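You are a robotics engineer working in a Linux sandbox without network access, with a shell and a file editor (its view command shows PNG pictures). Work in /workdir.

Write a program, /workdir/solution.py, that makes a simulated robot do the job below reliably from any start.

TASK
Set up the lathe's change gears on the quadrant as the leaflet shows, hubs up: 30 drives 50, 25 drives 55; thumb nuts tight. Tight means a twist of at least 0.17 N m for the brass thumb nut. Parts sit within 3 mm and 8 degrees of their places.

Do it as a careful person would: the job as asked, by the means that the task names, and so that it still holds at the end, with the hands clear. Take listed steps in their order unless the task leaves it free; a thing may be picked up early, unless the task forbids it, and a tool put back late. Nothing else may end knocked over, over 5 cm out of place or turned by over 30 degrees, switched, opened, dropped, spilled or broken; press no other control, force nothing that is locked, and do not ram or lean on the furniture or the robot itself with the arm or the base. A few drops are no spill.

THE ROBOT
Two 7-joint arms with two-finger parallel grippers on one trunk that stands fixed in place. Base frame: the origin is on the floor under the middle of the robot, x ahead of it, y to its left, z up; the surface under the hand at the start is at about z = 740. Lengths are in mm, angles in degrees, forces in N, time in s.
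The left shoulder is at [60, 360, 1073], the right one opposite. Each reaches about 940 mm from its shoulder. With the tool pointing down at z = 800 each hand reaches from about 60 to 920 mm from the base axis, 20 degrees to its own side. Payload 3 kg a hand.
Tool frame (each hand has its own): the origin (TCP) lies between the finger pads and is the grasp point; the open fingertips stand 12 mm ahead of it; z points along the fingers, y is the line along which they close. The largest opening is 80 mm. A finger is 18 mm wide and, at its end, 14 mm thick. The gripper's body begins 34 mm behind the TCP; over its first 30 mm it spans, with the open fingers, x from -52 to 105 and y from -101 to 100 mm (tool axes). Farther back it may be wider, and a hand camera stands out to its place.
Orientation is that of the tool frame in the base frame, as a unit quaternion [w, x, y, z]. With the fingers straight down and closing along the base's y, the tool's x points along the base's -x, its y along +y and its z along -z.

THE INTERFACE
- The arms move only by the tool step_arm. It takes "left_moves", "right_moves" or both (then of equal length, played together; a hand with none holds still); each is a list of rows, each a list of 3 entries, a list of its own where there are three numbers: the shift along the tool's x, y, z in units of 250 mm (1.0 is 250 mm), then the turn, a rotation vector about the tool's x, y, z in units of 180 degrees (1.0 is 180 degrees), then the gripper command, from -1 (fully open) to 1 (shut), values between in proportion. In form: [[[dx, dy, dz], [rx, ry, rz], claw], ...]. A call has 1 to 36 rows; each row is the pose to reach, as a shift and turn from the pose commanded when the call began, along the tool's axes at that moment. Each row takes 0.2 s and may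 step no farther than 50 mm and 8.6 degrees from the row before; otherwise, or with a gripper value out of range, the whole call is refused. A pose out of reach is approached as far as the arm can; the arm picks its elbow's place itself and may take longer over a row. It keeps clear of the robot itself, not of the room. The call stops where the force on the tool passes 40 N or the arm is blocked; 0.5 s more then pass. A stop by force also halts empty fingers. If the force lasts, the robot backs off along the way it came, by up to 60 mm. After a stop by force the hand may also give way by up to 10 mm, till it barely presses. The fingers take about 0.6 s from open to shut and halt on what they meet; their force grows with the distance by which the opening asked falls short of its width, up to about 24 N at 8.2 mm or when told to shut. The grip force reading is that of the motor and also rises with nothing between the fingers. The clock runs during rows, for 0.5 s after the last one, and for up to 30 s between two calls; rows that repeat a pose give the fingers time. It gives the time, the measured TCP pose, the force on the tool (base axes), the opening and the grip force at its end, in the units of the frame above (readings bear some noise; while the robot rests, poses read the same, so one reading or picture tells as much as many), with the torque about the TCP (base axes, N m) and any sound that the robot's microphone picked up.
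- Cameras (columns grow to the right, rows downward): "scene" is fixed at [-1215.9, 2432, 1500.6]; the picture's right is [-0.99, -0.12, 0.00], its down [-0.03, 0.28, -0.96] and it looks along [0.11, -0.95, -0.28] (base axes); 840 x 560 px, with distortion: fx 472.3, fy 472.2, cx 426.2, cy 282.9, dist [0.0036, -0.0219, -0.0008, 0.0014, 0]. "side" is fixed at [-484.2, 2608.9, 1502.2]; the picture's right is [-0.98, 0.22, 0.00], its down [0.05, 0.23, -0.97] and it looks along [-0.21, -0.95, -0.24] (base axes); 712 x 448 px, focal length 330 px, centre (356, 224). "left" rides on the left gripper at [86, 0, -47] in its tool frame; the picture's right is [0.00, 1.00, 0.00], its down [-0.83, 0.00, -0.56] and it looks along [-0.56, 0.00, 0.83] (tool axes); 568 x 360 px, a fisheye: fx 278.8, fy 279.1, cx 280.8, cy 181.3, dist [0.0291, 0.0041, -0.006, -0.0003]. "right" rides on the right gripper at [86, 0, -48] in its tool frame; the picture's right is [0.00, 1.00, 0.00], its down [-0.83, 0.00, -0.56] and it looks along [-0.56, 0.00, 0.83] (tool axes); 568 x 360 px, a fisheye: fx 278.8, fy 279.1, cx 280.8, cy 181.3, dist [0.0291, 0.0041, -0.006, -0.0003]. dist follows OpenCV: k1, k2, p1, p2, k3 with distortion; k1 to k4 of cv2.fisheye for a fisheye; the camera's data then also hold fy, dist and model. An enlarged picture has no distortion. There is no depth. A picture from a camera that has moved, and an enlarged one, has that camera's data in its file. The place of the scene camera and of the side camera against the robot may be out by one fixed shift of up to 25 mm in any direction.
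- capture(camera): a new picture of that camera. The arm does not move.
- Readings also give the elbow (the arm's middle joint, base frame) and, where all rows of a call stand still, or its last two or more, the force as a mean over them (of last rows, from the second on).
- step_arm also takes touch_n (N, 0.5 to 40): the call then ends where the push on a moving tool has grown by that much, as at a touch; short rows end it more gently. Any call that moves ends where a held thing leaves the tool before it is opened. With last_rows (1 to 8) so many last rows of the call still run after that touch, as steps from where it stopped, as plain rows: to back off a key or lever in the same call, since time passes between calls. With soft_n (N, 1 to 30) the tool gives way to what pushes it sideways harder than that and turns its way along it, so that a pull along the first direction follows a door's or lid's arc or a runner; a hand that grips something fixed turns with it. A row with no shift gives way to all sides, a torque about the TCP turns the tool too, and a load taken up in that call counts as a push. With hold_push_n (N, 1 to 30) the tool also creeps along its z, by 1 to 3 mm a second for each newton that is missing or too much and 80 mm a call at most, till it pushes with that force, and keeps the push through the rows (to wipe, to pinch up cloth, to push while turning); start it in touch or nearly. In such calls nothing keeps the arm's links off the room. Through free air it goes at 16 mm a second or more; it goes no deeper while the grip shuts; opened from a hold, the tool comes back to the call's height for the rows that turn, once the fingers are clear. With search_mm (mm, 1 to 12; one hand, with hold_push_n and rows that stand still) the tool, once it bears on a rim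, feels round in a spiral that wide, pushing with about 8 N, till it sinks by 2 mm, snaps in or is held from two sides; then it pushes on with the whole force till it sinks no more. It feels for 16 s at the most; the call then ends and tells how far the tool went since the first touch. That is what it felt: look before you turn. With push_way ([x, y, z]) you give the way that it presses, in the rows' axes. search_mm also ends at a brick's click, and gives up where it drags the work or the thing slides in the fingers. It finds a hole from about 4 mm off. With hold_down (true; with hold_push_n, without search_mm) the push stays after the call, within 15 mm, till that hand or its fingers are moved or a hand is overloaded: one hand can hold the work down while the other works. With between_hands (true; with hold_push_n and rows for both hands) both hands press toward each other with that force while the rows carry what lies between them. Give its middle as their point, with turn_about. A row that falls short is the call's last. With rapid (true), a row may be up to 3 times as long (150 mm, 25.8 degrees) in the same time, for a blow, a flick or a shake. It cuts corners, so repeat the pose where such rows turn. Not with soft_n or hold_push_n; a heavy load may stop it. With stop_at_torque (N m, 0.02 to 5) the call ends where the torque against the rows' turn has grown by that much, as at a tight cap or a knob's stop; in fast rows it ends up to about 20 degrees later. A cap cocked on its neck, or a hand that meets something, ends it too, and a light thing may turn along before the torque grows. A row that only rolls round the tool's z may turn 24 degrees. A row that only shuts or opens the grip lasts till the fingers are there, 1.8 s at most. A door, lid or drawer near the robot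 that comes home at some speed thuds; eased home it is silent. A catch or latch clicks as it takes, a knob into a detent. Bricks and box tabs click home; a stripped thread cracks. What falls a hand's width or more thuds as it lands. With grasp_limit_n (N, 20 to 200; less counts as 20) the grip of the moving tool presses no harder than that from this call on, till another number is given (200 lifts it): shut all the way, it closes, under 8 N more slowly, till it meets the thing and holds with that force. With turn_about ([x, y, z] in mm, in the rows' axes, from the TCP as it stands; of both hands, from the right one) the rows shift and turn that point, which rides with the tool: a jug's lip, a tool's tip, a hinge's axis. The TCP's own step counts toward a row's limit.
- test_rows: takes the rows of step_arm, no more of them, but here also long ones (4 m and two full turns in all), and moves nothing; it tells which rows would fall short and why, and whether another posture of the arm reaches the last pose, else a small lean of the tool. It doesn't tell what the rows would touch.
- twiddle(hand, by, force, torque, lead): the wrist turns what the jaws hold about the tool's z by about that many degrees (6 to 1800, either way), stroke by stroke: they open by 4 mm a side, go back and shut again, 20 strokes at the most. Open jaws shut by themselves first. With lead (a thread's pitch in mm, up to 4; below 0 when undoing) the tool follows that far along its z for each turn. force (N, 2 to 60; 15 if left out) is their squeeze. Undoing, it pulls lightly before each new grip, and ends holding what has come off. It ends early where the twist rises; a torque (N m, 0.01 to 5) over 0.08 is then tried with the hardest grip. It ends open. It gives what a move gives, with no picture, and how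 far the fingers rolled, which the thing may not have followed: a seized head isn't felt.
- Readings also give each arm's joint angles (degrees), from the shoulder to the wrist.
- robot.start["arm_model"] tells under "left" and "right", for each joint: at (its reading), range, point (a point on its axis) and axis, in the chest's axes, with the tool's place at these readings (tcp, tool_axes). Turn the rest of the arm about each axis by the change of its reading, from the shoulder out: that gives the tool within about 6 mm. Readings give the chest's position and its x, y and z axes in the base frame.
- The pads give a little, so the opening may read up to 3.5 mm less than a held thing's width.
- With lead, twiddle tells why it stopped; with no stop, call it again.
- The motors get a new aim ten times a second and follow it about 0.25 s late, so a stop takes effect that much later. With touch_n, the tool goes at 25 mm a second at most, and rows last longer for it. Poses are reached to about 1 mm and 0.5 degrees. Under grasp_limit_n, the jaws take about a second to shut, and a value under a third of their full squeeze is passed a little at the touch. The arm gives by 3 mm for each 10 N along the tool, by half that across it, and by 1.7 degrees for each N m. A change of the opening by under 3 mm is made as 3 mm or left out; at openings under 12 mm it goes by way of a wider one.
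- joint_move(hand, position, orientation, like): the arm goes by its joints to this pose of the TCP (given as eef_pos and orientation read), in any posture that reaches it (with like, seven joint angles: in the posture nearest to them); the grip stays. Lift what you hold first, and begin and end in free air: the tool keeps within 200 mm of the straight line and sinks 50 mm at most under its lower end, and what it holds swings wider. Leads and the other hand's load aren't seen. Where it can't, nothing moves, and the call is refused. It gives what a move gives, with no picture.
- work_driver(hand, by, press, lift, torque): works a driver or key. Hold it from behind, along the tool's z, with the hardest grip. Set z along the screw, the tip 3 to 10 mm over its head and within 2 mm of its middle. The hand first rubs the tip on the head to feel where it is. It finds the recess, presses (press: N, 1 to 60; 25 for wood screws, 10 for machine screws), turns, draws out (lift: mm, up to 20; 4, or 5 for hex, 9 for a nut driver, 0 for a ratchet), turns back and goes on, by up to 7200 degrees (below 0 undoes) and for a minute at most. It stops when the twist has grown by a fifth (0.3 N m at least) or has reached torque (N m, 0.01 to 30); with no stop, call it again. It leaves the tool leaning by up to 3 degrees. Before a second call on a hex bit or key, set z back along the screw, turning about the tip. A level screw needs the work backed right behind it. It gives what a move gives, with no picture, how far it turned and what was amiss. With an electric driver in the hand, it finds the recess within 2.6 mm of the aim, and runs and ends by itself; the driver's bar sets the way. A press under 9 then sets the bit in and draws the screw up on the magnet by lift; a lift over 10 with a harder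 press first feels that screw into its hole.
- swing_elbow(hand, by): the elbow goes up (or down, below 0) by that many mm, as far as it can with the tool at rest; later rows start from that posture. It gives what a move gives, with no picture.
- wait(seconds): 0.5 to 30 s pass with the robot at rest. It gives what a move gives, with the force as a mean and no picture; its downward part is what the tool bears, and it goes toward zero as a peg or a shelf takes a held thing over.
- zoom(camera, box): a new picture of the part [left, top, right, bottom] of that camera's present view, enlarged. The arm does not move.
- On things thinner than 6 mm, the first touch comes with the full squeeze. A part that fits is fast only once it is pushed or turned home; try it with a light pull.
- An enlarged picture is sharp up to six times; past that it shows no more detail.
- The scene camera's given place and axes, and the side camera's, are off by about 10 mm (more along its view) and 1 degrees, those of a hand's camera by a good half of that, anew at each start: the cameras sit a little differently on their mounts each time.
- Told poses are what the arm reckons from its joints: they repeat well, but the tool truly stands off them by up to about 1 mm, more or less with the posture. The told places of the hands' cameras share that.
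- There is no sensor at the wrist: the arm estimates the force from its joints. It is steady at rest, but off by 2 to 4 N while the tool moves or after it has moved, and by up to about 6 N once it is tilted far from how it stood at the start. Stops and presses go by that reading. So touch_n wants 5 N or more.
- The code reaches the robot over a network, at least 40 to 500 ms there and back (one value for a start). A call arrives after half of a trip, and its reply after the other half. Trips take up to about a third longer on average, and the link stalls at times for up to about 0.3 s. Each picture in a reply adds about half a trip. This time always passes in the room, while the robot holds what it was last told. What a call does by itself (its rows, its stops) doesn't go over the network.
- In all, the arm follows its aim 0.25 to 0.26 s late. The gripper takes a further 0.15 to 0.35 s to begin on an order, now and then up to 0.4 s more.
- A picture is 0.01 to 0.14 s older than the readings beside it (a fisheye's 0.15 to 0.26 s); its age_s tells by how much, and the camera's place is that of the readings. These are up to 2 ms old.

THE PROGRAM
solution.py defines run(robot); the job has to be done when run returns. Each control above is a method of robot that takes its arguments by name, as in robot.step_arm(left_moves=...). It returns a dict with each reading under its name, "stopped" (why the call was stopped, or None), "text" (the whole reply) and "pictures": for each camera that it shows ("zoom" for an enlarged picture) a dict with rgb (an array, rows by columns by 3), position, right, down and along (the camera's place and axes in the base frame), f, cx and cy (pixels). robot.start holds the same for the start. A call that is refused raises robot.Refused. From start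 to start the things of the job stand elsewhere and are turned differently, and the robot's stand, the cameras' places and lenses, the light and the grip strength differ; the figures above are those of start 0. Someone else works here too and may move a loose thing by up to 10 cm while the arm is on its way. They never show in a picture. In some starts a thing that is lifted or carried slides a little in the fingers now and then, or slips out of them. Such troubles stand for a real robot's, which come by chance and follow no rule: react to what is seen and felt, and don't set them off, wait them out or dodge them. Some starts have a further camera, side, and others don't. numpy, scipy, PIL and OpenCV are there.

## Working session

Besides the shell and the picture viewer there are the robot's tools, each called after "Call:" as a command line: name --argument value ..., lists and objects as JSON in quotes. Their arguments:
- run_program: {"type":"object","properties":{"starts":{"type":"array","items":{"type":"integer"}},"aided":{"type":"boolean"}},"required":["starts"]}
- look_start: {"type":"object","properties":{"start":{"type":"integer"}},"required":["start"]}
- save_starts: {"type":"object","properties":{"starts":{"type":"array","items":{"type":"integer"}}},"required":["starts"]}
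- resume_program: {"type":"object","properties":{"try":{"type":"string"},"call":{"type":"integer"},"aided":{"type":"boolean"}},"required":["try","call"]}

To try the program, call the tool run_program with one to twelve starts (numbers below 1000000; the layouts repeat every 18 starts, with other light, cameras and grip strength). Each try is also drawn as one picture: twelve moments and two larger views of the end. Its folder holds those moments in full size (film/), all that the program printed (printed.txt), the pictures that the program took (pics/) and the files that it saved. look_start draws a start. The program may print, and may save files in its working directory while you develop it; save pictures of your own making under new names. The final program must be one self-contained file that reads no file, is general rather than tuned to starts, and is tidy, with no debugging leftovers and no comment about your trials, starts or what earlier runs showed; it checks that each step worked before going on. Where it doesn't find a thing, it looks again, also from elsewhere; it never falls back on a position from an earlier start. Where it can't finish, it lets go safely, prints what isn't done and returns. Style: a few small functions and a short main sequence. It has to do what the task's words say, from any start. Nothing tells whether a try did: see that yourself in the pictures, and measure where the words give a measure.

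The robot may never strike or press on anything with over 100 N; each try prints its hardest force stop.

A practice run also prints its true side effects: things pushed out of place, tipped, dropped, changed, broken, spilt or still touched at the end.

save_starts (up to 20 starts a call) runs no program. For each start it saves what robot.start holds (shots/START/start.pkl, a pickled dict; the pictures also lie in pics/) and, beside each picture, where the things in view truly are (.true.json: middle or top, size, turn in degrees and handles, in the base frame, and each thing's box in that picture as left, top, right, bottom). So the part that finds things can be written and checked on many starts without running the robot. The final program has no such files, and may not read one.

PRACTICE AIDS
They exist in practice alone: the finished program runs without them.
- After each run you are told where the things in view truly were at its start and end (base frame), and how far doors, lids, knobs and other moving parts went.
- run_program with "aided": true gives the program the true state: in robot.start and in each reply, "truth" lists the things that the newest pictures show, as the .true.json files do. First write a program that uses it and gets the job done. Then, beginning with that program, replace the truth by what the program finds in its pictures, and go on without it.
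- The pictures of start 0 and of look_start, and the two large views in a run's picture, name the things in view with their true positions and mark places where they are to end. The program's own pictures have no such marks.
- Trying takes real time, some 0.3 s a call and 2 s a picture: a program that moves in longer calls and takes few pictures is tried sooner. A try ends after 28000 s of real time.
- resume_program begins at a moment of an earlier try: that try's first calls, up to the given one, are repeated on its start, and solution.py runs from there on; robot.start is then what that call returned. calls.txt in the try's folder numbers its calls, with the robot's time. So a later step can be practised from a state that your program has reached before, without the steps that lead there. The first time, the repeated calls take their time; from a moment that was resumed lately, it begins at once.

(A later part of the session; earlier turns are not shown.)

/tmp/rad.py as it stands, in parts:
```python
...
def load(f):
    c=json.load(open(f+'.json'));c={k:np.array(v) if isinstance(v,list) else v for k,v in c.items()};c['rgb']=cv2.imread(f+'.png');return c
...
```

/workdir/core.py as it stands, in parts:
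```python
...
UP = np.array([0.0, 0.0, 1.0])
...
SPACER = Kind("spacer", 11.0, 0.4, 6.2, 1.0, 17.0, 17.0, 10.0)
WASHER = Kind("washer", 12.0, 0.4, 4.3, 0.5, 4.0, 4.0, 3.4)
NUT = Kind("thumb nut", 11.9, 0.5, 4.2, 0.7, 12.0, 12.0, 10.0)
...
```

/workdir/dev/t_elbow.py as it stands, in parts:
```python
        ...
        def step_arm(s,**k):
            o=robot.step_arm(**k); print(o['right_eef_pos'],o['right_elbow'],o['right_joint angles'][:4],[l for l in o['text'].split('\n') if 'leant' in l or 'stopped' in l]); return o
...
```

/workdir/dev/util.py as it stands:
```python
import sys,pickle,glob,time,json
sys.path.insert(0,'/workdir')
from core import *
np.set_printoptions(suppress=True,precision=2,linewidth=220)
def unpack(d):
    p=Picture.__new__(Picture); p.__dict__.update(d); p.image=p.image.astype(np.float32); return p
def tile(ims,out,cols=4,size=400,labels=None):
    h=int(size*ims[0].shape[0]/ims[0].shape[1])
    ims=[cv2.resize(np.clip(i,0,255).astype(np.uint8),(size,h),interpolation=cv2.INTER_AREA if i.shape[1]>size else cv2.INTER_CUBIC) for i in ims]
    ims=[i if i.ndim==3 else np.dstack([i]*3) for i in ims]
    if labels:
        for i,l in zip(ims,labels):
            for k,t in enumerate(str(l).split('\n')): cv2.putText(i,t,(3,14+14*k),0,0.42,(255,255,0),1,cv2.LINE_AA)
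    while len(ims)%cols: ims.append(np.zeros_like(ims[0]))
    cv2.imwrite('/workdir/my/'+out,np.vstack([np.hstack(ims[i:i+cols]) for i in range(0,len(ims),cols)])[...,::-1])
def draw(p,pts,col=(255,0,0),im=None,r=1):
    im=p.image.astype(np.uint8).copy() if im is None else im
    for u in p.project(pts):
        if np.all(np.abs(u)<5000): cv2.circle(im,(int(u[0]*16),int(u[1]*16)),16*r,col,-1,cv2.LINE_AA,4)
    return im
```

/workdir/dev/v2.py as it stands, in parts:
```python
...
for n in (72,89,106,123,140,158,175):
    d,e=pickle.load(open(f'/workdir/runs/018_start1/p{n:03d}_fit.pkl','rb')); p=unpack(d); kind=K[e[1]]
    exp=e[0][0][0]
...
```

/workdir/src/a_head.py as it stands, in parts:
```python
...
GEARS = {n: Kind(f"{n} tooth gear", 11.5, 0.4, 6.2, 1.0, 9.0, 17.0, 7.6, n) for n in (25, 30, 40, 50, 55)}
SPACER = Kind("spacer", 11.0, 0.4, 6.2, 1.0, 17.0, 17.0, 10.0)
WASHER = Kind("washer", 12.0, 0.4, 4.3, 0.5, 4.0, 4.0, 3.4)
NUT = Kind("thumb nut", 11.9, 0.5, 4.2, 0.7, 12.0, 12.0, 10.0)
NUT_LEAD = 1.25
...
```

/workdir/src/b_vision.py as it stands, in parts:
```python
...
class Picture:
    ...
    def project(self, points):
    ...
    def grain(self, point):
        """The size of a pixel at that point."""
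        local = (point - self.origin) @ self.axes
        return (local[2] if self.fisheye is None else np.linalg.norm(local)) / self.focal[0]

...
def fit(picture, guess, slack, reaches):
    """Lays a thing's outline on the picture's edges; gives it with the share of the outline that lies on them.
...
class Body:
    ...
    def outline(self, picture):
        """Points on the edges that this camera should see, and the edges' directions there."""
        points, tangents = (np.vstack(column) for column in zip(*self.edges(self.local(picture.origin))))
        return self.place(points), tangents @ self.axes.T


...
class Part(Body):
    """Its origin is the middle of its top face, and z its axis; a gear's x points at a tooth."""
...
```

```bash
cd /workdir && cut -c1-900 runs/019_start1/printed.txt | head -70
```

```text
[158 0s] == STEP washer spindle
[160 269s]   fit washer [584.85 140.43 760.99] ax [-0.   -0.01  1.  ] ph 0.0 0.93
[163 274s] feel 0.4 [584.83 140.38 768.85] off [-0.03  0.12 -0.35] F [0.7, -0.2, 2.0]
[165 278s] picked right yaw 44 pitch 0 w 22.1 washer [-0.01 -0.06  7.51] ax [ 0.01 -0.01 -1.  ] ph -136.0
[166 278s]   fit washer [585.86 142.24 858.07] ax [-0.01 -0.02  1.  ] ph 0.0 0.86
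[166 278s] hold washer [-1.9  -0.01  8.64] ax [ 0.02 -0.   -1.  ] ph -136.0 w 22.1
[166 278s] plan_place (0, np.float64(1.3605847515170033))
[168 282s] sight [-0.06  0.23  0.15] 0.01
[169 282s]   fit washer [682.56 100.82 854.25] ax [-0.02 -0.    1.  ] ph -43.7 0.8
[169 282s] hold washer [-1.91  0.01  8.64] ax [ 0.02 -0.   -1.  ] ph -136.0 w 22.1
[171 286s] feel 1.4 [680.75 100.85 827.3 ] off [ 1.35 -0.25  0.4 ] F [5.1, 0.9, 1.2]
[175 290s]   fit washer [682.14 100.88 819.51] ax [-0. -0.  1.] ph 0.0 0.73
[175 290s] INSPECT spindle washer [-7.38 45.68 56.24] ax [-0. -0.  1.] ph -0.1 [-0.36  0.24  1.04]
[175 290s] == STEP washer middle
[178 298s]   fit washer [585.67 200.49 761.87] ax [-0.  0.  1.] ph 0.0 0.9
[181 304s] feel 1.0 [585.64 200.49 769.7 ] off [-0.64 -0.39  0.6 ] F [-1.9, 1.3, 0.4]
[183 307s] picked left yaw -16 pitch 0 w 22.1 washer [-0.51  0.61  8.43] ax [ 0.   -0.01 -1.  ] ph 163.6
[184 307s]   fit washer [586.46 200.52 856.68] ax [-0.01 -0.01  1.  ] ph 0.1 0.84
[184 307s] hold washer [-1.28  0.07  9.12] ax [ 0.   -0.01 -1.  ] ph 163.6 w 22.1
[184 307s] plan_place (0, np.float64(0.09383488866492919))
[186 311s] sight [ 0.17 -0.09 -0.11] 0.03
[187 311s]   fit washer [704.52  55.35 855.42] ax [-0.   -0.01  1.  ] ph 16.1 0.81
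[187 311s] hold washer [-1.36  0.04  9.17] ax [ 0.   -0.01 -1.  ] ph 163.5 w 22.1
[189 315s] feel 0.9 [703.05  55.1  828.24] off [0.35 0.3  0.76] F [2.8, -1.0, 1.0]
[193 320s]   fit washer [704.02  55.44 820.34] ax [-0.  0.  1.] ph 0.0 0.76
[193 320s] INSPECT middle washer [14.02  0.2  56.37] ax [-0.  0.  1.] ph 0.0 [-0.17  0.2   1.17]
[193 320s] == STEP washer leadscrew
[195 323s]   fit washer [585.56 260.08 761.61] ax [-0. -0.  1.] ph 0.0 0.88
[198 328s] feel 0.7 [585.53 260.07 769.44] off [ 0.57 -0.27 -0.24] F [-0.7, 0.8, 1.5]
[200 333s] picked left yaw -12 pitch 0 w 22.4 washer [0.57 0.14 7.59] ax [ 0.01  0.   -1.  ] ph 167.9
[201 333s]   fit washer [587.04 259.16 857.64] ax [-0.01  0.    1.  ] ph 0.0 0.85
[201 333s] hold washer [-1.58  0.07  8.36] ax [ 0.01  0.   -1.  ] ph 167.9 w 22.4
[201 333s] plan_place (0, np.float64(0.7798162632494531))
[203 337s] sight [ 0.22 -0.06 -0.02] -0.01
[204 337s]   fit washer [683.62  10.04 855.41] ax [-0.02  0.    1.  ] ph 12.1 0.82
[204 337s] hold washer [-1.59  0.04  8.4 ] ax [ 0.01  0.   -1.  ] ph 167.9 w 22.4
[206 341s] feel 0.7 [681.7    9.71 827.57] off [0.6  0.09 0.43] F [1.5, -0.6, 0.3]
[210 346s]   fit washer [682.88   9.5  820.08] ax [ 0. -0.  1.] ph -0.0 0.79
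[210 346s] INSPECT leadscrew washer [ -7.08 -45.76  56.11] ax [ 0. -0.  1.] ph 0.0 [-0.08 -0.3   0.91]
[210 346s] == STEP thumb nut spindle
[213 355s]   fit thumb nut [500.05 -45.94 752.91] ax [-0.01 -0.    1.  ] ph 0.0 0.9
[216 360s] feel 0.5 [500.04 -45.95 755.37] off [-0.14 -0.25 -0.37] F [-1.3, -0.4, 0.2]
[218 364s] picked right yaw 32 pitch 0 w 22.4 thumb nut [-0.27  0.13  2.09] ax [ 0.01  0.   -1.  ] ph -148.1
[219 364s]   fit thumb nut [499.99 -46.1  863.63] ax [-0.01  0.    1.  ] ph 0.5 0.87
[219 364s] hold thumb nut [-0.22 -0.01  2.57] ax [ 0.  0. -1.] ph -148.1 w 22.4
[219 364s] plan_place (0, np.float64(0.09987645573576362))
[221 369s] sight [0.04 0.19 0.07] -0.02
[222 369s]   fit thumb nut [683.5  100.19 862.97] ax [-0.   -0.01  1.  ] ph -31.9 0.89
[222 369s] hold thumb nut [-0.3  -0.03  2.63] ax [ 0.  0. -1.] ph -148.1 w 22.4
[224 372s] feel 0.2 [682.28 100.88 842.37] off [0.22 0.02 0.03] F [0.2, -0.2, -0.2]
[225 434s]    * twiddle right [682.6, 101.2, 839.6] [-0.8, 0.3, 0.3] 35.7  []
{'stopped': None, 'time_s': 433.7, 'fingers rolled': 970.0, 'strokes': 6, 'pictures': {}}
['right_eef_pos: [682.6, 101.2, 839.6]', 'right_orientation: [-0.001, 0.58, 0.815, 0.003]', 'right_ft_force: [-0.8, 0.3, 0.3]', 'right_mean force: [-0.71, 0.32, 0.32]', 'right_torque: [0.03, -0.25, -0.08]', 'right_gripper_width: 35.7', 'right_grasp_force: 0.0', 'right_joint angles: [41.2, 58.7, -7.8, 61.8, 8.0, 59.7, 104.0]', 'right_elbow: [301.7, -161.9, 1166.9]', 'fingers rolled: 970.0', 'strokes: 6']
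[226 494s]    * twiddle right [682.2, 101.1, 837.6] [0.6, 0.7, 0.6] 35.7  []
{'stopped': None, 'time_s': 494.2, 'fingers rolled': 900.0, 'strokes': 6, 'pictures': {}}
['right_eef_pos: [682.2, 101.1, 837.6]', 'right_orientation: [0.002, 0.58, 0.815, 0.002]', 'right_ft_force: [0.6, 0.7, 0.6]', 'right_mean force: [0.65, 0.73, 0.63]', 'right_torque: [0.05, -0.09, 0.09]', 'right_gripper_width: 35.7', 'right_grasp_force: 0.1', 'right_joint angles: [42.4, 59.0, -9.6, 61.8, 9.5, 59.6, 103.5]', 'right_elbow: [299.8, -159.1, 1165.9]', 'fingers rolled: 900.0', 'strokes: 6']
[227 564s]    * twiddle right [682.1, 100.9, 836.4] [-0.7, -0.4, 0.8] 35.7 the twist at the wrist rose to the torque asked for []
{'stopped': 'the twist at the wrist rose to the torque asked for', 'time_s': 564.1, 'fingers rolled': 520.0, 'strokes': 8, 'pictures': {}}
['right_eef_pos: [682.1, 100.9, 836.4]', 'right_orientation: [0.0, 1.0, 0.003, 0.004]', 'right_ft_force: [-0.7, -0.4, 0.8]', 'right_mean force: [-0.72, -0.44, 0.75]', 'right_torque: [0.22, -0.18, -0.04]', 'right_gripper_width: 35.7', 'right_grasp_force: 0.1', 'right_joint angles: [20.1, 62.3, 28.0, 61.2, -28.3, 62.2, -132.4]', 'right_elbow: [340.9, -215.9, 1155.1]', 'fingers rolled: 520.0', 'strokes: 8', 'stopped: the twist at the wrist rose to the torque asked for']
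[229 570s]    * step_arm right [677.4, 100.0, 891.6] [-0.4, 0.6, 0.7] 35.7  ['right hand out of reach, approached as far as the arm can: row 18 (row 18: joint 7 at its end (1 is at the shoulder); short by 2.0 mm and 5.0 degrees)']
[230 571s]    * step_arm right [677.6, 99.9, 892.1] [-1.9, 0.8, 0.3] 35.7  ['right hand out of reach, approached as far as the arm can: row 3 (row 3: joint 7 at its end (1 is at the shoulder); short by 2.0 mm and 5.0 degrees)']
[231 572s]    * step_arm right [677.5, 100.2, 892.3] [-1.8, 1.0, 0.3] 35.7  ['right hand out of reach, approached as far as the arm can: row 2 (row 2: joint 7 at its end (1 is at the shoulder); short by 1.0 mm and 3.0 degrees)']
the right hand fell short of its aim
[231 572s] == STEP thumb nut spindle
[232 573s]    * step_arm right [676.9, 99.3, 892.0] [-2.1, 0.7, 0.4] 35.7  ['right hand out of reach, approached as far as the arm can: row 1 (row 1: joint 7 at its end (1 is at the shoulder); short by 3.0 mm and 1.0 degrees)']
[233 574s]    * step_arm right [676.8, 98.1, 892.0] [-1.8, 0.7, 0.4] 35.7  ['right hand out of reach, approached as far as the arm can: row 1 (row 1: joint 7 at its end (1 is at the shoulder); short by 3.0 mm and 1.0 degrees)']
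[234 575s]    * step_arm right [676.3, 96.5, 891.9] [-1.2, 0.9, 0.5] 35.7  ['right hand out of reach, approached as far as the arm can: row 1 (row 1: joint 7 at its end (1 is at the shoulder); short by 3.0 mm and 1.0 degrees)']
the right hand fell short of its aim
[234 575s] == STEP thumb nut spindle
[235 576s]    * step_arm right [675.7, 91.6, 892.1] [-0.4, 2.5, 0.4] 35.7  ['right hand out of reach, approached as far as the arm can: row 2 (row 2: joint 7 at its end (1 is at the shoulder); short by 12.0 mm and 3.0 degrees)']
```

```bash
cd /workdir && cat > dev/v3.py <<'E'
from util import *
ims=[];lab=[]
for n in (166,184,160,175):
    d,e=pickle.load(open(f'/workdir/runs/019_start1/p{n:03d}_fit.pkl','rb')); p=unpack(d)
    part=Part(*e[3],WASHER)
    pts,_=part.outline(p)
    c=p.project(part.origin-2*UP); h=int(14.5/p.grain(part.origin))
    im=(255*(p.image/255)**0.5).clip(0,255).astype(np.uint8)
    im=np.ascontiguousarray(im)
    x0,y0=int(c[0]-h),int(c[1]-h)
    crop=cv2.resize(im[max(y0,0):y0+2*h,max(x0,0):x0+2*h],None,fx=900/(2*h),fy=900/(2*h),interpolation=cv2.INTER_CUBIC)
    for u in p.project(pts):
        v=(u+0.5-[max(x0,0),max(y0,0)])*900/(2*h)-0.5
        cv2.circle(crop,(int(v[0]),int(v[1])),2,(255,0,0),-1)
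    ims.append(cv2.resize(crop,(900,900))); lab.append(n)
tile(ims,'a.png',2,800,lab)
E
cd dev && python3 v3.py
```

```text
(no output)
```

View /workdir/my/a.png

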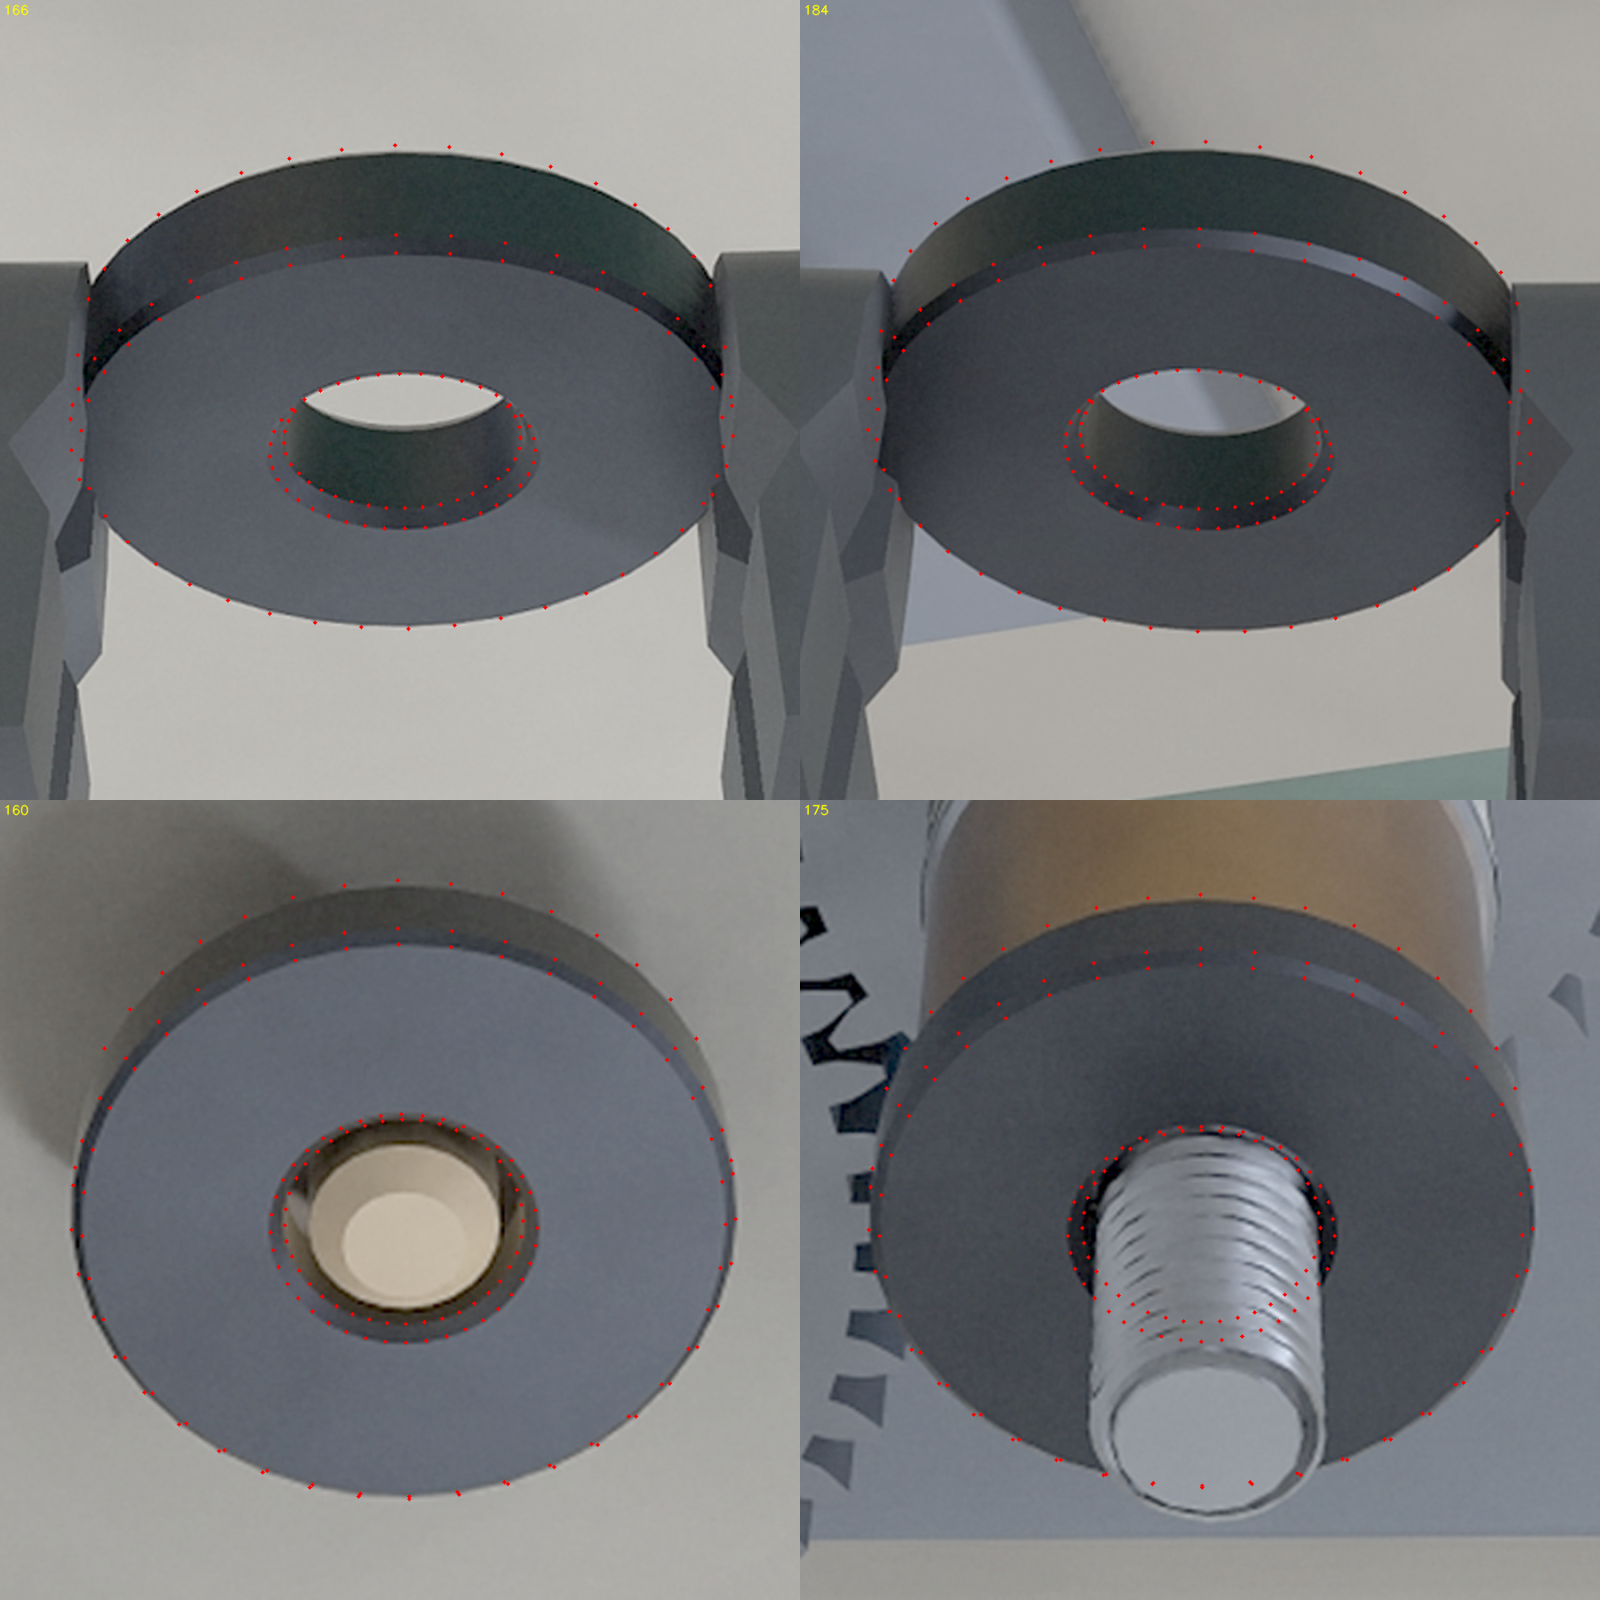

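```bash
cd /workdir && cat > dev/v4.py <<'E'
from util import *
for kind in (WASHER,replace(WASHER,wall=3.6),replace(WASHER,wall=3.6,bore=4.25),replace(WASHER,wall=3.6,bore=4.2),replace(WASHER,wall=3.6,radius=11.95)):
  print(kind)
  for n in (160,166,169,178,184,187,195,201,204):
    d,e=pickle.load(open(f'/workdir/runs/019_start1/p{n:03d}_fit.pkl','rb')); p=unpack(d)
    part=Part(*e[3],kind)
    f,s=fit(p,part,(3,3,6,8,8,1),(0.8,0.5,0.3,0.2,0.2))
    print('  ',n,f.origin-part.origin,f.axis,round(s,2))
E
cd dev && python3 v4.py
```

```text
Kind(name='washer', radius=12.0, bevel=0.4, bore=4.3, bore_bevel=0.5, wall=4.0, height=4.0, grip=3.4, teeth=0)
   160 [-0.02 -0.02  0.04] [-0. -0.  1.] 0.92
   166 [-0.05 -0.05  0.04] [-0.01 -0.02  1.  ] 0.87
   169 [-0.09 -0.02  0.06] [-0.02 -0.01  1.  ] 0.8
   178 [-0.01  0.    0.01] [-0.  0.  1.] 0.89
   184 [-0.01 -0.02  0.  ] [-0.01 -0.01  1.  ] 0.84
   187 [-0.2   0.04  0.13] [ 0.   -0.01  1.  ] 0.84
   195 [-0.03  0.01  0.04] [-0. -0.  1.] 0.87
   201 [ 0.01 -0.01 -0.  ] [-0.01  0.    1.  ] 0.84
   204 [-0.05  0.01  0.03] [-0.02  0.    1.  ] 0.83
Kind(name='washer', radius=12.0, bevel=0.4, bore=4.3, bore_bevel=0.5, wall=3.6, height=4.0, grip=3.4, teeth=0)
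   160 [-0.1  -0.1   0.22] [-0. -0.  1.] 0.97
   166 [-1.34 -1.26  1.1 ] [ 0.   -0.01  1.  ] 0.91
   169 [-2.   -0.01  1.21] [ 0. -0.  1.] 0.91
   178 [-0.1   0.04  0.17] [0. 0. 1.] 0.94
   184 [-0.77  0.3   0.55] [ 0.   -0.01  1.  ] 0.88
   187 [-0.75  0.08  0.49] [ 0.01 -0.01  1.  ] 0.84
   195 [-0.15  0.04  0.24] [-0. -0.  1.] 0.93
   201 [-1.1   0.32  0.74] [0. 0. 1.] 0.88
   204 [-1.06  0.05  0.68] [-0.01  0.    1.  ] 0.88
Kind(name='washer', radius=12.0, bevel=0.4, bore=4.25, bore_bevel=0.5, wall=3.6, height=4.0, grip=3.4, teeth=0)
   160 [-0.14 -0.17  0.4 ] [-0.01  0.    1.  ] 0.95
   166 [-1.35 -1.31  1.13] [-0.   -0.01  1.  ] 0.89
   169 [-2.11 -0.02  1.29] [-0. -0.  1.] 0.91
   178 [-0.14  0.05  0.3 ] [-0. -0.  1.] 0.86
   184 [-0.82  0.34  0.61] [ 0.   -0.01  1.  ] 0.85
   187 [-0.85  0.12  0.59] [ 0.01 -0.01  1.  ] 0.8
   195 [-0.25  0.08  0.48] [-0.   -0.01  1.  ] 0.87
   201 [-1.15  0.33  0.8 ] [-0.  0.  1.] 0.86
   204 [-1.03  0.06  0.68] [-0.01  0.    1.  ] 0.84
Kind(name='washer', radius=12.0, bevel=0.4, bore=4.2, bore_bevel=0.5, wall=3.6, height=4.0, grip=3.4, teeth=0)
   160 [-0.18 -0.22  0.56] [-0.01  0.    1.  ] 0.76
   166 [-1.47 -1.46  1.27] [-0.   -0.01  1.  ] 0.79
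   169 [-2.1   0.03  1.31] [-0.   -0.01  1.  ] 0.75
   178 [-0.18  0.08  0.46] [-0.01 -0.01  1.  ] 0.75
   184 [-0.87  0.37  0.67] [-0.   -0.01  1.  ] 0.75
   187 [-0.64  0.07  0.43] [ 0.01 -0.01  1.  ] 0.71
   195 [-0.59  0.23  1.17] [ 0.   -0.02  1.  ] 0.76
   201 [-1.18  0.34  0.85] [-0.  0.  1.] 0.74
   204 [-1.09  0.05  0.74] [-0.01  0.    1.  ] 0.72
Kind(name='washer', radius=11.95, bevel=0.4, bore=4.3, bore_bevel=0.5, wall=3.6, height=4.0, grip=3.4, teeth=0)
   160 [-0.37 -0.37  0.83] [-0. -0.  1.] 0.97
   166 [-1.53 -1.45  1.25] [ 0.   -0.01  1.  ] 0.9
   169 [-2.31 -0.01  1.39] [ 0. -0.  1.] 0.91
   178 [-0.42  0.14  0.71] [ 0. -0.  1.] 0.94
   184 [-1.07  0.41  0.75] [ 0.   -0.01  1.  ] 0.88
   187 [-1.06  0.09  0.7 ] [ 0.01 -0.01  1.  ] 0.85
   195 [-0.47  0.13  0.78] [-0. -0.  1.] 0.97
   201 [-1.39  0.39  0.93] [0. 0. 1.] 0.88
   204 [-1.43  0.08  0.91] [-0.  0.  1.] 0.88
```

```bash
cd /workdir && cat > dev/v4.py <<'E'
from util import *
def go(kinds,files):
 for kind in kinds:
  print(kind)
  for fn in files:
    d,e=pickle.load(open(fn,'rb')); p=unpack(d)
    part=Part(*e[3],kind)
    f,s=fit(p,part,(3,3,6,8,8,1),(0.8,0.5,0.3,0.2,0.2))
    print('  ',fn[-12:],f.origin-part.origin,f.axis,round(s,2))
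go((SPACER,replace(SPACER,wall=16.6)),[f'/workdir/runs/018_start1/p{n:03d}_fit.pkl' for n in (74,80,83,108,114,117)])
go((NUT,replace(NUT,wall=11.5),replace(NUT,wall=11.5,radius=12.0,bevel=0.6)),[f'/workdir/runs/019_start1/p{n:03d}_fit.pkl' for n in (213,219,222)])
E
cd dev && python3 v4.py; grep -E "^\[(74|80|83|108|114|117|79|113) " ../runs/018_start1/printed.txt | cut -c1-150
```

```text
Kind(name='spacer', radius=11.0, bevel=0.4, bore=6.2, bore_bevel=1.0, wall=17.0, height=17.0, grip=10.0, teeth=0)
   p074_fit.pkl [0. 0. 0.] [-0.  0.  1.] 0.97
   p080_fit.pkl [-0.08  0.02  0.05] [0. 0. 1.] 0.83
   p083_fit.pkl [ 0.06 -0.   -0.04] [-0.01 -0.    1.  ] 0.81
   p108_fit.pkl [ 0. -0. -0.] [0. 0. 1.] 0.97
   p114_fit.pkl [-0.05  0.02  0.03] [0.   0.01 1.  ] 0.87
   p117_fit.pkl [-0.08  0.01  0.05] [ 0. -0.  1.] 0.87
Kind(name='spacer', radius=11.0, bevel=0.4, bore=6.2, bore_bevel=1.0, wall=16.6, height=17.0, grip=10.0, teeth=0)
   p074_fit.pkl [-0.19  0.03  0.31] [0.01 0.   1.  ] 0.97
   p080_fit.pkl [-0.3   0.05  0.18] [0. 0. 1.] 0.86
   p083_fit.pkl [-0.31  0.02  0.18] [-0.01 -0.    1.  ] 0.83
   p108_fit.pkl [-0.05  0.02  0.09] [ 0. -0.  1.] 0.95
   p114_fit.pkl [-0.22  0.08  0.14] [0. 0. 1.] 0.87
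   p117_fit.pkl [-0.36  0.04  0.22] [ 0.01 -0.    1.  ] 0.87
Kind(name='thumb nut', radius=11.9, bevel=0.5, bore=4.2, bore_bevel=0.7, wall=12.0, height=12.0, grip=10.0, teeth=0)
   p213_fit.pkl [-0.04 -0.02  0.08] [-0.01 -0.    1.  ] 0.9
   p219_fit.pkl [ 0.01  0.01 -0.  ] [-0.01  0.    1.  ] 0.88
   p222_fit.pkl [-0.06  0.    0.04] [-0.   -0.01  1.  ] 0.89
Kind(name='thumb nut', radius=11.9, bevel=0.5, bore=4.2, bore_bevel=0.7, wall=11.5, height=12.0, grip=10.0, teeth=0)
   p213_fit.pkl [-0.21 -0.13  0.43] [0. 0. 1.] 0.9
   p219_fit.pkl [-0.18 -0.12  0.12] [-0.    0.01  1.  ] 0.96
   p222_fit.pkl [-0.2  -0.    0.11] [ 0.   -0.01  1.  ] 0.93
Kind(name='thumb nut', radius=12.0, bevel=0.6, bore=4.2, bore_bevel=0.7, wall=11.5, height=12.0, grip=10.0, teeth=0)
   p213_fit.pkl [-0.04 -0.02  0.08] [-0. -0.  1.] 0.87
   p219_fit.pkl [ 0.02  0.01 -0.  ] [-0.    0.01  1.  ] 0.93
   p222_fit.pkl [-0.05 -0.    0.03] [-0. -0.  1.] 0.91
[74 130s]   fit spacer [765.   295.24 766.44] ax [-0.  0.  1.] ph 0.0 0.97
[79 139s] picked left yaw -4 pitch 0 w 20.7 spacer [0.42 0.32 2.56] ax [ 0. -0. -1.] ph 176.2
[80 139s]   fit spacer [764.5  295.99 864.29] ax [0. 0. 1.] ph -0.6 0.85
[80 139s] hold spacer [0.1  0.09 1.91] ax [ 0. -0. -1.] ph 176.2 w 20.7
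[80 139s] plan_place (0, np.float64(0.19674745067406685))
[83 144s]   fit spacer [684.92   9.3  867.49] ax [-0.01 -0.    1.  ] ph 4.0 0.83
[83 144s] hold spacer [0.09 0.09 1.91] ax [ 0.  0. -1.] ph 176.2 w 20.7
[108 188s]   fit spacer [777.63 119.33 766.91] ax [0. 0. 1.] ph -0.0 0.97
[113 198s] picked left yaw -16 pitch 0 w 20.7 spacer [ 0.51 -0.31  2.39] ax [-0.01 -0.   -1.  ] ph 164.0
[114 198s]   fit spacer [777.93 119.79 863.49] ax [0.   0.01 1.  ] ph -0.0 0.89
[114 198s] hold spacer [0.1  0.07 2.51] ax [-0.  0. -1.] ph 164.0 w 20.7
[114 198s] plan_place (0, np.float64(-0.21498144220453402))
[117 200s]   fit spacer [682.79 100.88 868.26] ax [ 0. -0.  1.] ph 15.7 0.88
[117 200s] hold spacer [-0.1   0.07  2.64] ax [-0.  0. -1.] ph 164.0 w 20.7
```

```bash
cd /workdir && sed -i 's/SPACER = Kind("spacer", 11.0, 0.4, 6.2, 1.0, 17.0, 17.0, 10.0)/SPACER = Kind("spacer", 11.0, 0.4, 6.2, 1.0, 16.6, 17.0, 10.0)/; s/WASHER = Kind("washer", 12.0, 0.4, 4.3, 0.5, 4.0, 4.0, 3.4)/WASHER = Kind("washer", 12.0, 0.4, 4.3, 0.5, 3.6, 4.0, 3.4)/; s/NUT = Kind("thumb nut", 11.9, 0.5, 4.2, 0.7, 12.0, 12.0, 10.0)/NUT = Kind("thumb nut", 12.0, 0.6, 4.2, 0.7, 11.4, 12.0, 10.0)/' src/a_head.py && cat > solution.py <<'E'
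import numpy as np, json
from scipy.spatial.transform import Rotation as R
def show(tag,o):
    w,x,y,z=o['right_orientation']; m=R.from_quat([x,y,z,w]).as_matrix()
    t=[(q['centre'],q['yaw']) for q in o.get('truth',[]) if 'nut' in q['name'] and q['centre'][2]>800]
    print(tag,round(np.degrees(np.arctan2(-m[0,1],m[1,1])),1),o['right_torque'],o['right_gripper_width'],o['right_grasp_force'],o.get('stopped'),t,[l for l in o['text'].split('\n') if 'heard' in l or 'sound' in l])
def run(robot):
    o=robot.capture(camera='right')
    print([q for q in o['truth'] if 'nut' in q['name'] or 'quadrant' in q['name']])
    op=1-35.7/40
    o=robot.step_arm(right_moves=[[[0,0,0],[0,0,k*8/180],op] for k in range(1,12)]); show('unwound',o)
    o=robot.step_arm(right_moves=[[[0,0,0],[0,0,0],1]]*6); show('shut',o)
    for k in range(24):
        o=robot.step_arm(right_moves=[[[0,0,0],[0,0,(0.5 if k<10 else 2)/180],1]]*3)
        o2=robot.capture(camera='right'); o['truth']=o2['truth']; show(k,o)
E
```

```text
(no output)
```

Call:
resume_program --try "019_start1" --call 227 --aided true

```text
start 1: the program ran to its end; ended at 604 s after 51 calls; force stops 0; side effects: gears nut1 is still touched; picture: runs/020_start1/film.png
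truly, at the start (base frame, mm): twenty five tooth gear middle [641.0, -118.0, 757.0], turned 103.0 degrees; thirty tooth gear middle [724.0, 206.0, 757.0], turned 178.0 degrees; fifty tooth gear middle [565.0, 337.0, 757.0], turned 132.0 degrees; fifty five tooth gear middle [778.0, -246.0, 757.0], turned 39.0 degrees; bronze spacer middle [777.0, 119.0, 757.0], turned -100.0 degrees; bronze spacer middle [764.0, 295.0, 757.0], turned 165.0 degrees; black stud washer middle [585.0, 260.0, 759.0], turned -90.0 degrees; black stud washer middle [585.0, 200.0, 759.0], turned -90.0 degrees; black stud washer middle [585.0, 140.0, 759.0], turned -90.0 degrees; brass thumb nut middle [499.0, 14.0, 746.0], turned 17.0 degrees; brass thumb nut middle [500.0, -46.0, 746.0], turned 113.0 degrees; brass thumb nut middle [599.0, 67.0, 755.0], turned 32.0 degrees; gear quadrant middle [690.0, 55.0, 790.0], turned -90.0 degrees; gear kit board middle [670.0, 55.0, 751.0], turned -90.0 degrees; yellow duster middle [678.0, 525.0, 766.0], its own corners [[654.0, 479.0, 741.0], [568.0, 539.0, 744.0], [713.0, 518.0, 810.0], [729.0, 438.0, 747.0]], 19% lying open; forty tooth gear middle [645.0, -195.0, 757.0], turned -90.0 degrees
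truly, at the end (base frame, mm): twenty five tooth gear middle [704.0, 55.0, 806.0], turned 143.0 degrees; thirty tooth gear middle [682.0, 101.0, 789.0], turned 174.0 degrees; fifty tooth gear middle [704.0, 55.0, 789.0], turned 83.0 degrees; fifty five tooth gear middle [683.0, 9.0, 806.0], turned 36.0 degrees; bronze spacer middle [682.0, 100.0, 806.0], turned -84.0 degrees; bronze spacer middle [682.0, 10.0, 789.0], turned 168.0 degrees; black stud washer middle [682.0, 9.0, 817.0], turned -77.0 degrees; black stud washer middle [703.0, 55.0, 817.0], turned -74.0 degrees; black stud washer middle [682.0, 100.0, 817.0], turned -139.0 degrees; brass thumb nut middle [499.0, 14.0, 746.0], turned 17.0 degrees; brass thumb nut middle [682.0, 101.0, 825.0], turned 73.0 degrees; brass thumb nut middle [599.0, 67.0, 755.0], turned 32.0 degrees; gear quadrant middle [690.0, 55.0, 790.0], turned -90.0 degrees; gear kit board middle [670.0, 55.0, 751.0], turned -90.0 degrees; gear leaflet middle [931.0, 39.0, 873.0], turned -91.0 degrees; forty tooth gear middle [645.0, -195.0, 757.0], turned -90.0 degrees
ilt': 0, 'foot_top_z': [740.0, 752.0]}, {'name': 'brass thumb nut', 'centre': [683.0, 101.0, 825.0], 'size': [24.0, 24.0, 12.0], 'yaw': 78.0, 'tilt': 0, 'foot_top_z': [819.0, 831.0]}, {'name': 'brass thumb nut', 'centre': [599.0, 67.0, 755.0], 'size': [24.0, 24.0, 12.0], 'yaw': 32.0, 'tilt': 0, 'foot_top_z': [749.0, 761.0]}, {'name': 'gear quadrant', 'centre': [690.0, 55.0, 790.0], 'size': [200.0, 110.0, 82.0], 'yaw': -90.0, 'tilt': 0, 'foot_top_z': [749.0, 830.0]}]
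unwound 92.3 [0.05, -0.2, -0.17] 35.7 0.0 None [([683.0, 101.0, 825.0], 78.0)] []
shut 92.3 [-0.12, -0.44, -0.12] 22.4 39.9 None [([682.0, 101.0, 825.0], 78.0)] []
0 92.2 [-0.11, -0.38, 0.0] 22.4 40.2 None [([682.0, 101.0, 825.0], 78.0)] []
1 91.9 [-0.05, -0.32, 0.02] 22.4 40.8 None [([682.0, 101.0, 825.0], 78.0)] []
2 91.2 [0.03, -0.19, 0.02] 22.4 39.9 None [([682.0, 101.0, 825.0], 77.0)] []
3 91.0 [0.0, -0.28, 0.06] 22.4 39.9 None [([682.0, 101.0, 825.0], 77.0)] []
4 90.3 [-0.09, -0.24, 0.13] 22.4 40.6 None [([682.0, 101.0, 825.0], 77.0)] []
5 89.6 [0.02, -0.29, 0.15] 22.4 40.1 None [([682.0, 101.0, 825.0], 77.0)] []
6 89.4 [-0.05, -0.24, 0.16] 22.4 40.0 None [([682.0, 101.0, 825.0], 76.0)] []
7 88.7 [-0.03, -0.25, 0.14] 22.4 39.8 None [([682.0, 101.0, 825.0], 76.0)] []
8 88.2 [0.08, -0.28, 0.02] 22.4 39.9 None [([682.0, 101.0, 825.0], 76.0)] []
9 88.1 [0.03, -0.34, 0.0] 22.4 39.8 None [([682.0, 101.0, 825.0], 76.0)] []
10 85.8 [0.1, -0.27, 0.33] 22.4 39.9 None [([682.0, 101.0, 825.0], 75.0)] []
11 84.1 [0.02, -0.23, 0.26] 22.8 39.8 None [([682.0, 101.0, 825.0], 75.0)] []
12 81.6 [-0.13, -0.15, 0.24] 22.8 39.5 None [([682.0, 101.0, 825.0], 74.0)] []
13 79.9 [-0.08, -0.16, 0.23] 22.8 40.5 None [([682.0, 101.0, 825.0], 74.0)] []
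14 78.0 [-0.02, -0.19, 0.2] 22.8 39.9 None [([682.0, 101.0, 825.0], 74.0)] []
15 75.7 [-0.05, -0.29, 0.2] 23.1 40.0 None [([682.0, 101.0, 825.0], 74.0)] []
16 73.6 [-0.14, -0.14, 0.22] 23.1 39.6 None [([682.0, 101.0, 825.0], 73.0)] []
17 71.4 [0.01, -0.4, 0.2] 23.1 40.1 None [([682.0, 101.0, 825.0], 73.0)] []
18 69.5 [0.06, -0.12, 0.09] 22.8 40.0 None [([682.0, 101.0, 825.0], 73.0)] []
19 67.4 [-0.08, -0.19, 0.08] 22.8 39.6 None [([682.0, 101.0, 825.0], 73.0)] []
20 65.6 [-0.03, -0.09, 0.1] 22.8 40.0 None [([682.0, 101.0, 825.0], 73.0)] []
21 63.6 [0.01, -0.31, 0.06] 22.4 40.1 None [([682.0, 101.0, 825.0], 73.0)] []
22 61.6 [0.08, -0.15, 0.01] 22.4 39.8 None [([682.0, 101.0, 825.0], 73.0)] []
23 59.7 [0.09, -0.09, 0.13] 22.4 40.5 None [([682.0, 101.0, 825.0], 73.0)] []
```

```bash
cd /workdir && cat > solution.py <<'E'
import numpy as np, json
from scipy.spatial.transform import Rotation as R
def show(tag,o,robot):
    o2=robot.capture(camera='right')
    t=[(q['centre'],q['yaw']) for q in o2.get('truth',[]) if ('nut' in q['name'] or 'washer' in q['name']) and q['centre'][2]>800 and q['centre'][1]>90]
    print(tag,o['time_s'],o['right_eef_pos'],o['right_joint angles'][6],t,[l for l in o['text'].split('\n') if not l.startswith(('left_','right_','chest','time','truth'))])
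def run(robot):
    for tq in (0.08,0.12,0.17,0.25,0.25,0.35,0.6,0.6):
        o=robot.twiddle(hand='right',by=900,lead=1.25,torque=tq); show(tq,o,robot)
E
```

```text
(no output)
```

Call:
resume_program --try "019_start1" --call 226 --aided true

```text
start 1: the program ran to its end; ended at 883 s after 16 calls; force stops 0; side effects: none; picture: runs/021_start1/film.png
truly, at the start (base frame, mm): twenty five tooth gear middle [641.0, -118.0, 757.0], turned 103.0 degrees; thirty tooth gear middle [724.0, 206.0, 757.0], turned 178.0 degrees; fifty tooth gear middle [565.0, 337.0, 757.0], turned 132.0 degrees; fifty five tooth gear middle [778.0, -246.0, 757.0], turned 39.0 degrees; bronze spacer middle [777.0, 119.0, 757.0], turned -100.0 degrees; bronze spacer middle [764.0, 295.0, 757.0], turned 165.0 degrees; black stud washer middle [585.0, 260.0, 759.0], turned -90.0 degrees; black stud washer middle [585.0, 200.0, 759.0], turned -90.0 degrees; black stud washer middle [585.0, 140.0, 759.0], turned -90.0 degrees; brass thumb nut middle [499.0, 14.0, 746.0], turned 17.0 degrees; brass thumb nut middle [500.0, -46.0, 746.0], turned 113.0 degrees; brass thumb nut middle [599.0, 67.0, 755.0], turned 32.0 degrees; gear quadrant middle [690.0, 55.0, 790.0], turned -90.0 degrees; gear kit board middle [670.0, 55.0, 751.0], turned -90.0 degrees; yellow duster middle [678.0, 525.0, 766.0], its own corners [[654.0, 479.0, 741.0], [568.0, 539.0, 744.0], [713.0, 518.0, 810.0], [729.0, 438.0, 747.0]], 19% lying open; forty tooth gear middle [645.0, -195.0, 757.0], turned -90.0 degrees
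truly, at the end (base frame, mm): twenty five tooth gear middle [703.0, 55.0, 806.0], turned 143.0 degrees; thirty tooth gear middle [682.0, 101.0, 789.0], turned 174.0 degrees; fifty tooth gear middle [703.0, 55.0, 789.0], turned 83.0 degrees; fifty five tooth gear middle [682.0, 10.0, 806.0], turned 36.0 degrees; bronze spacer middle [682.0, 101.0, 806.0], turned -84.0 degrees; bronze spacer middle [682.0, 10.0, 789.0], turned 168.0 degrees; black stud washer middle [681.0, 9.0, 817.0], turned -77.0 degrees; black stud washer middle [703.0, 55.0, 817.0], turned -73.0 degrees; black stud washer middle [681.0, 101.0, 817.0], turned -140.0 degrees; brass thumb nut middle [499.0, 14.0, 746.0], turned 17.0 degrees; brass thumb nut middle [682.0, 101.0, 825.0], turned 68.0 degrees; brass thumb nut middle [599.0, 67.0, 755.0], turned 32.0 degrees; gear quadrant middle [689.0, 55.0, 790.0], turned -90.0 degrees; gear kit board middle [670.0, 55.0, 751.0], turned -90.0 degrees; gear leaflet middle [931.0, 39.0, 873.0], turned -91.0 degrees; forty tooth gear middle [645.0, -195.0, 757.0], turned -90.0 degrees
0.08 532.1 [682.5, 100.7, 835.7] -25.9 [([682.0, 100.0, 817.0], -134.0), ([683.0, 101.0, 825.0], 82.0)] ['fingers rolled: 261.0', 'strokes: 4', 'stopped: the twist at the wrist rose to the torque asked for']
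0.12 544.6 [682.5, 100.7, 835.7] -24.8 [([682.0, 100.0, 817.0], -134.0), ([683.0, 101.0, 825.0], 81.0)] ['fingers rolled: 2.0', 'strokes: 2', 'stopped: the twist at the wrist rose to the torque asked for']
0.17 557.1 [682.5, 100.8, 835.7] -23.0 [([682.0, 100.0, 817.0], -134.0), ([683.0, 101.0, 825.0], 80.0)] ['fingers rolled: 2.0', 'strokes: 2', 'stopped: the twist at the wrist rose to the torque asked for']
0.25 618.0 [682.5, 100.9, 835.5] 4.7 [([682.0, 101.0, 817.0], -136.0), ([682.0, 101.0, 825.0], 78.0)] ['fingers rolled: 383.0', 'strokes: 8']
0.25 686.6 [682.1, 100.9, 834.7] 5.6 [([682.0, 101.0, 817.0], -138.0), ([682.0, 101.0, 825.0], 76.0)] ['fingers rolled: 350.0', 'strokes: 9']
0.35 754.9 [681.8, 100.5, 833.1] 6.5 [([682.0, 101.0, 817.0], -139.0), ([682.0, 101.0, 825.0], 75.0)] ['fingers rolled: 900.0', 'strokes: 7']
0.6 818.9 [681.7, 100.6, 831.8] 5.9 [([682.0, 101.0, 817.0], -139.0), ([682.0, 101.0, 825.0], 74.0)] ['fingers rolled: 900.0', 'strokes: 7']
0.6 882.3 [681.5, 100.8, 831.5] 6.3 [([681.0, 101.0, 817.0], -140.0), ([682.0, 101.0, 825.0], 68.0)] ['fingers rolled: 900.0', 'strokes: 7']
```

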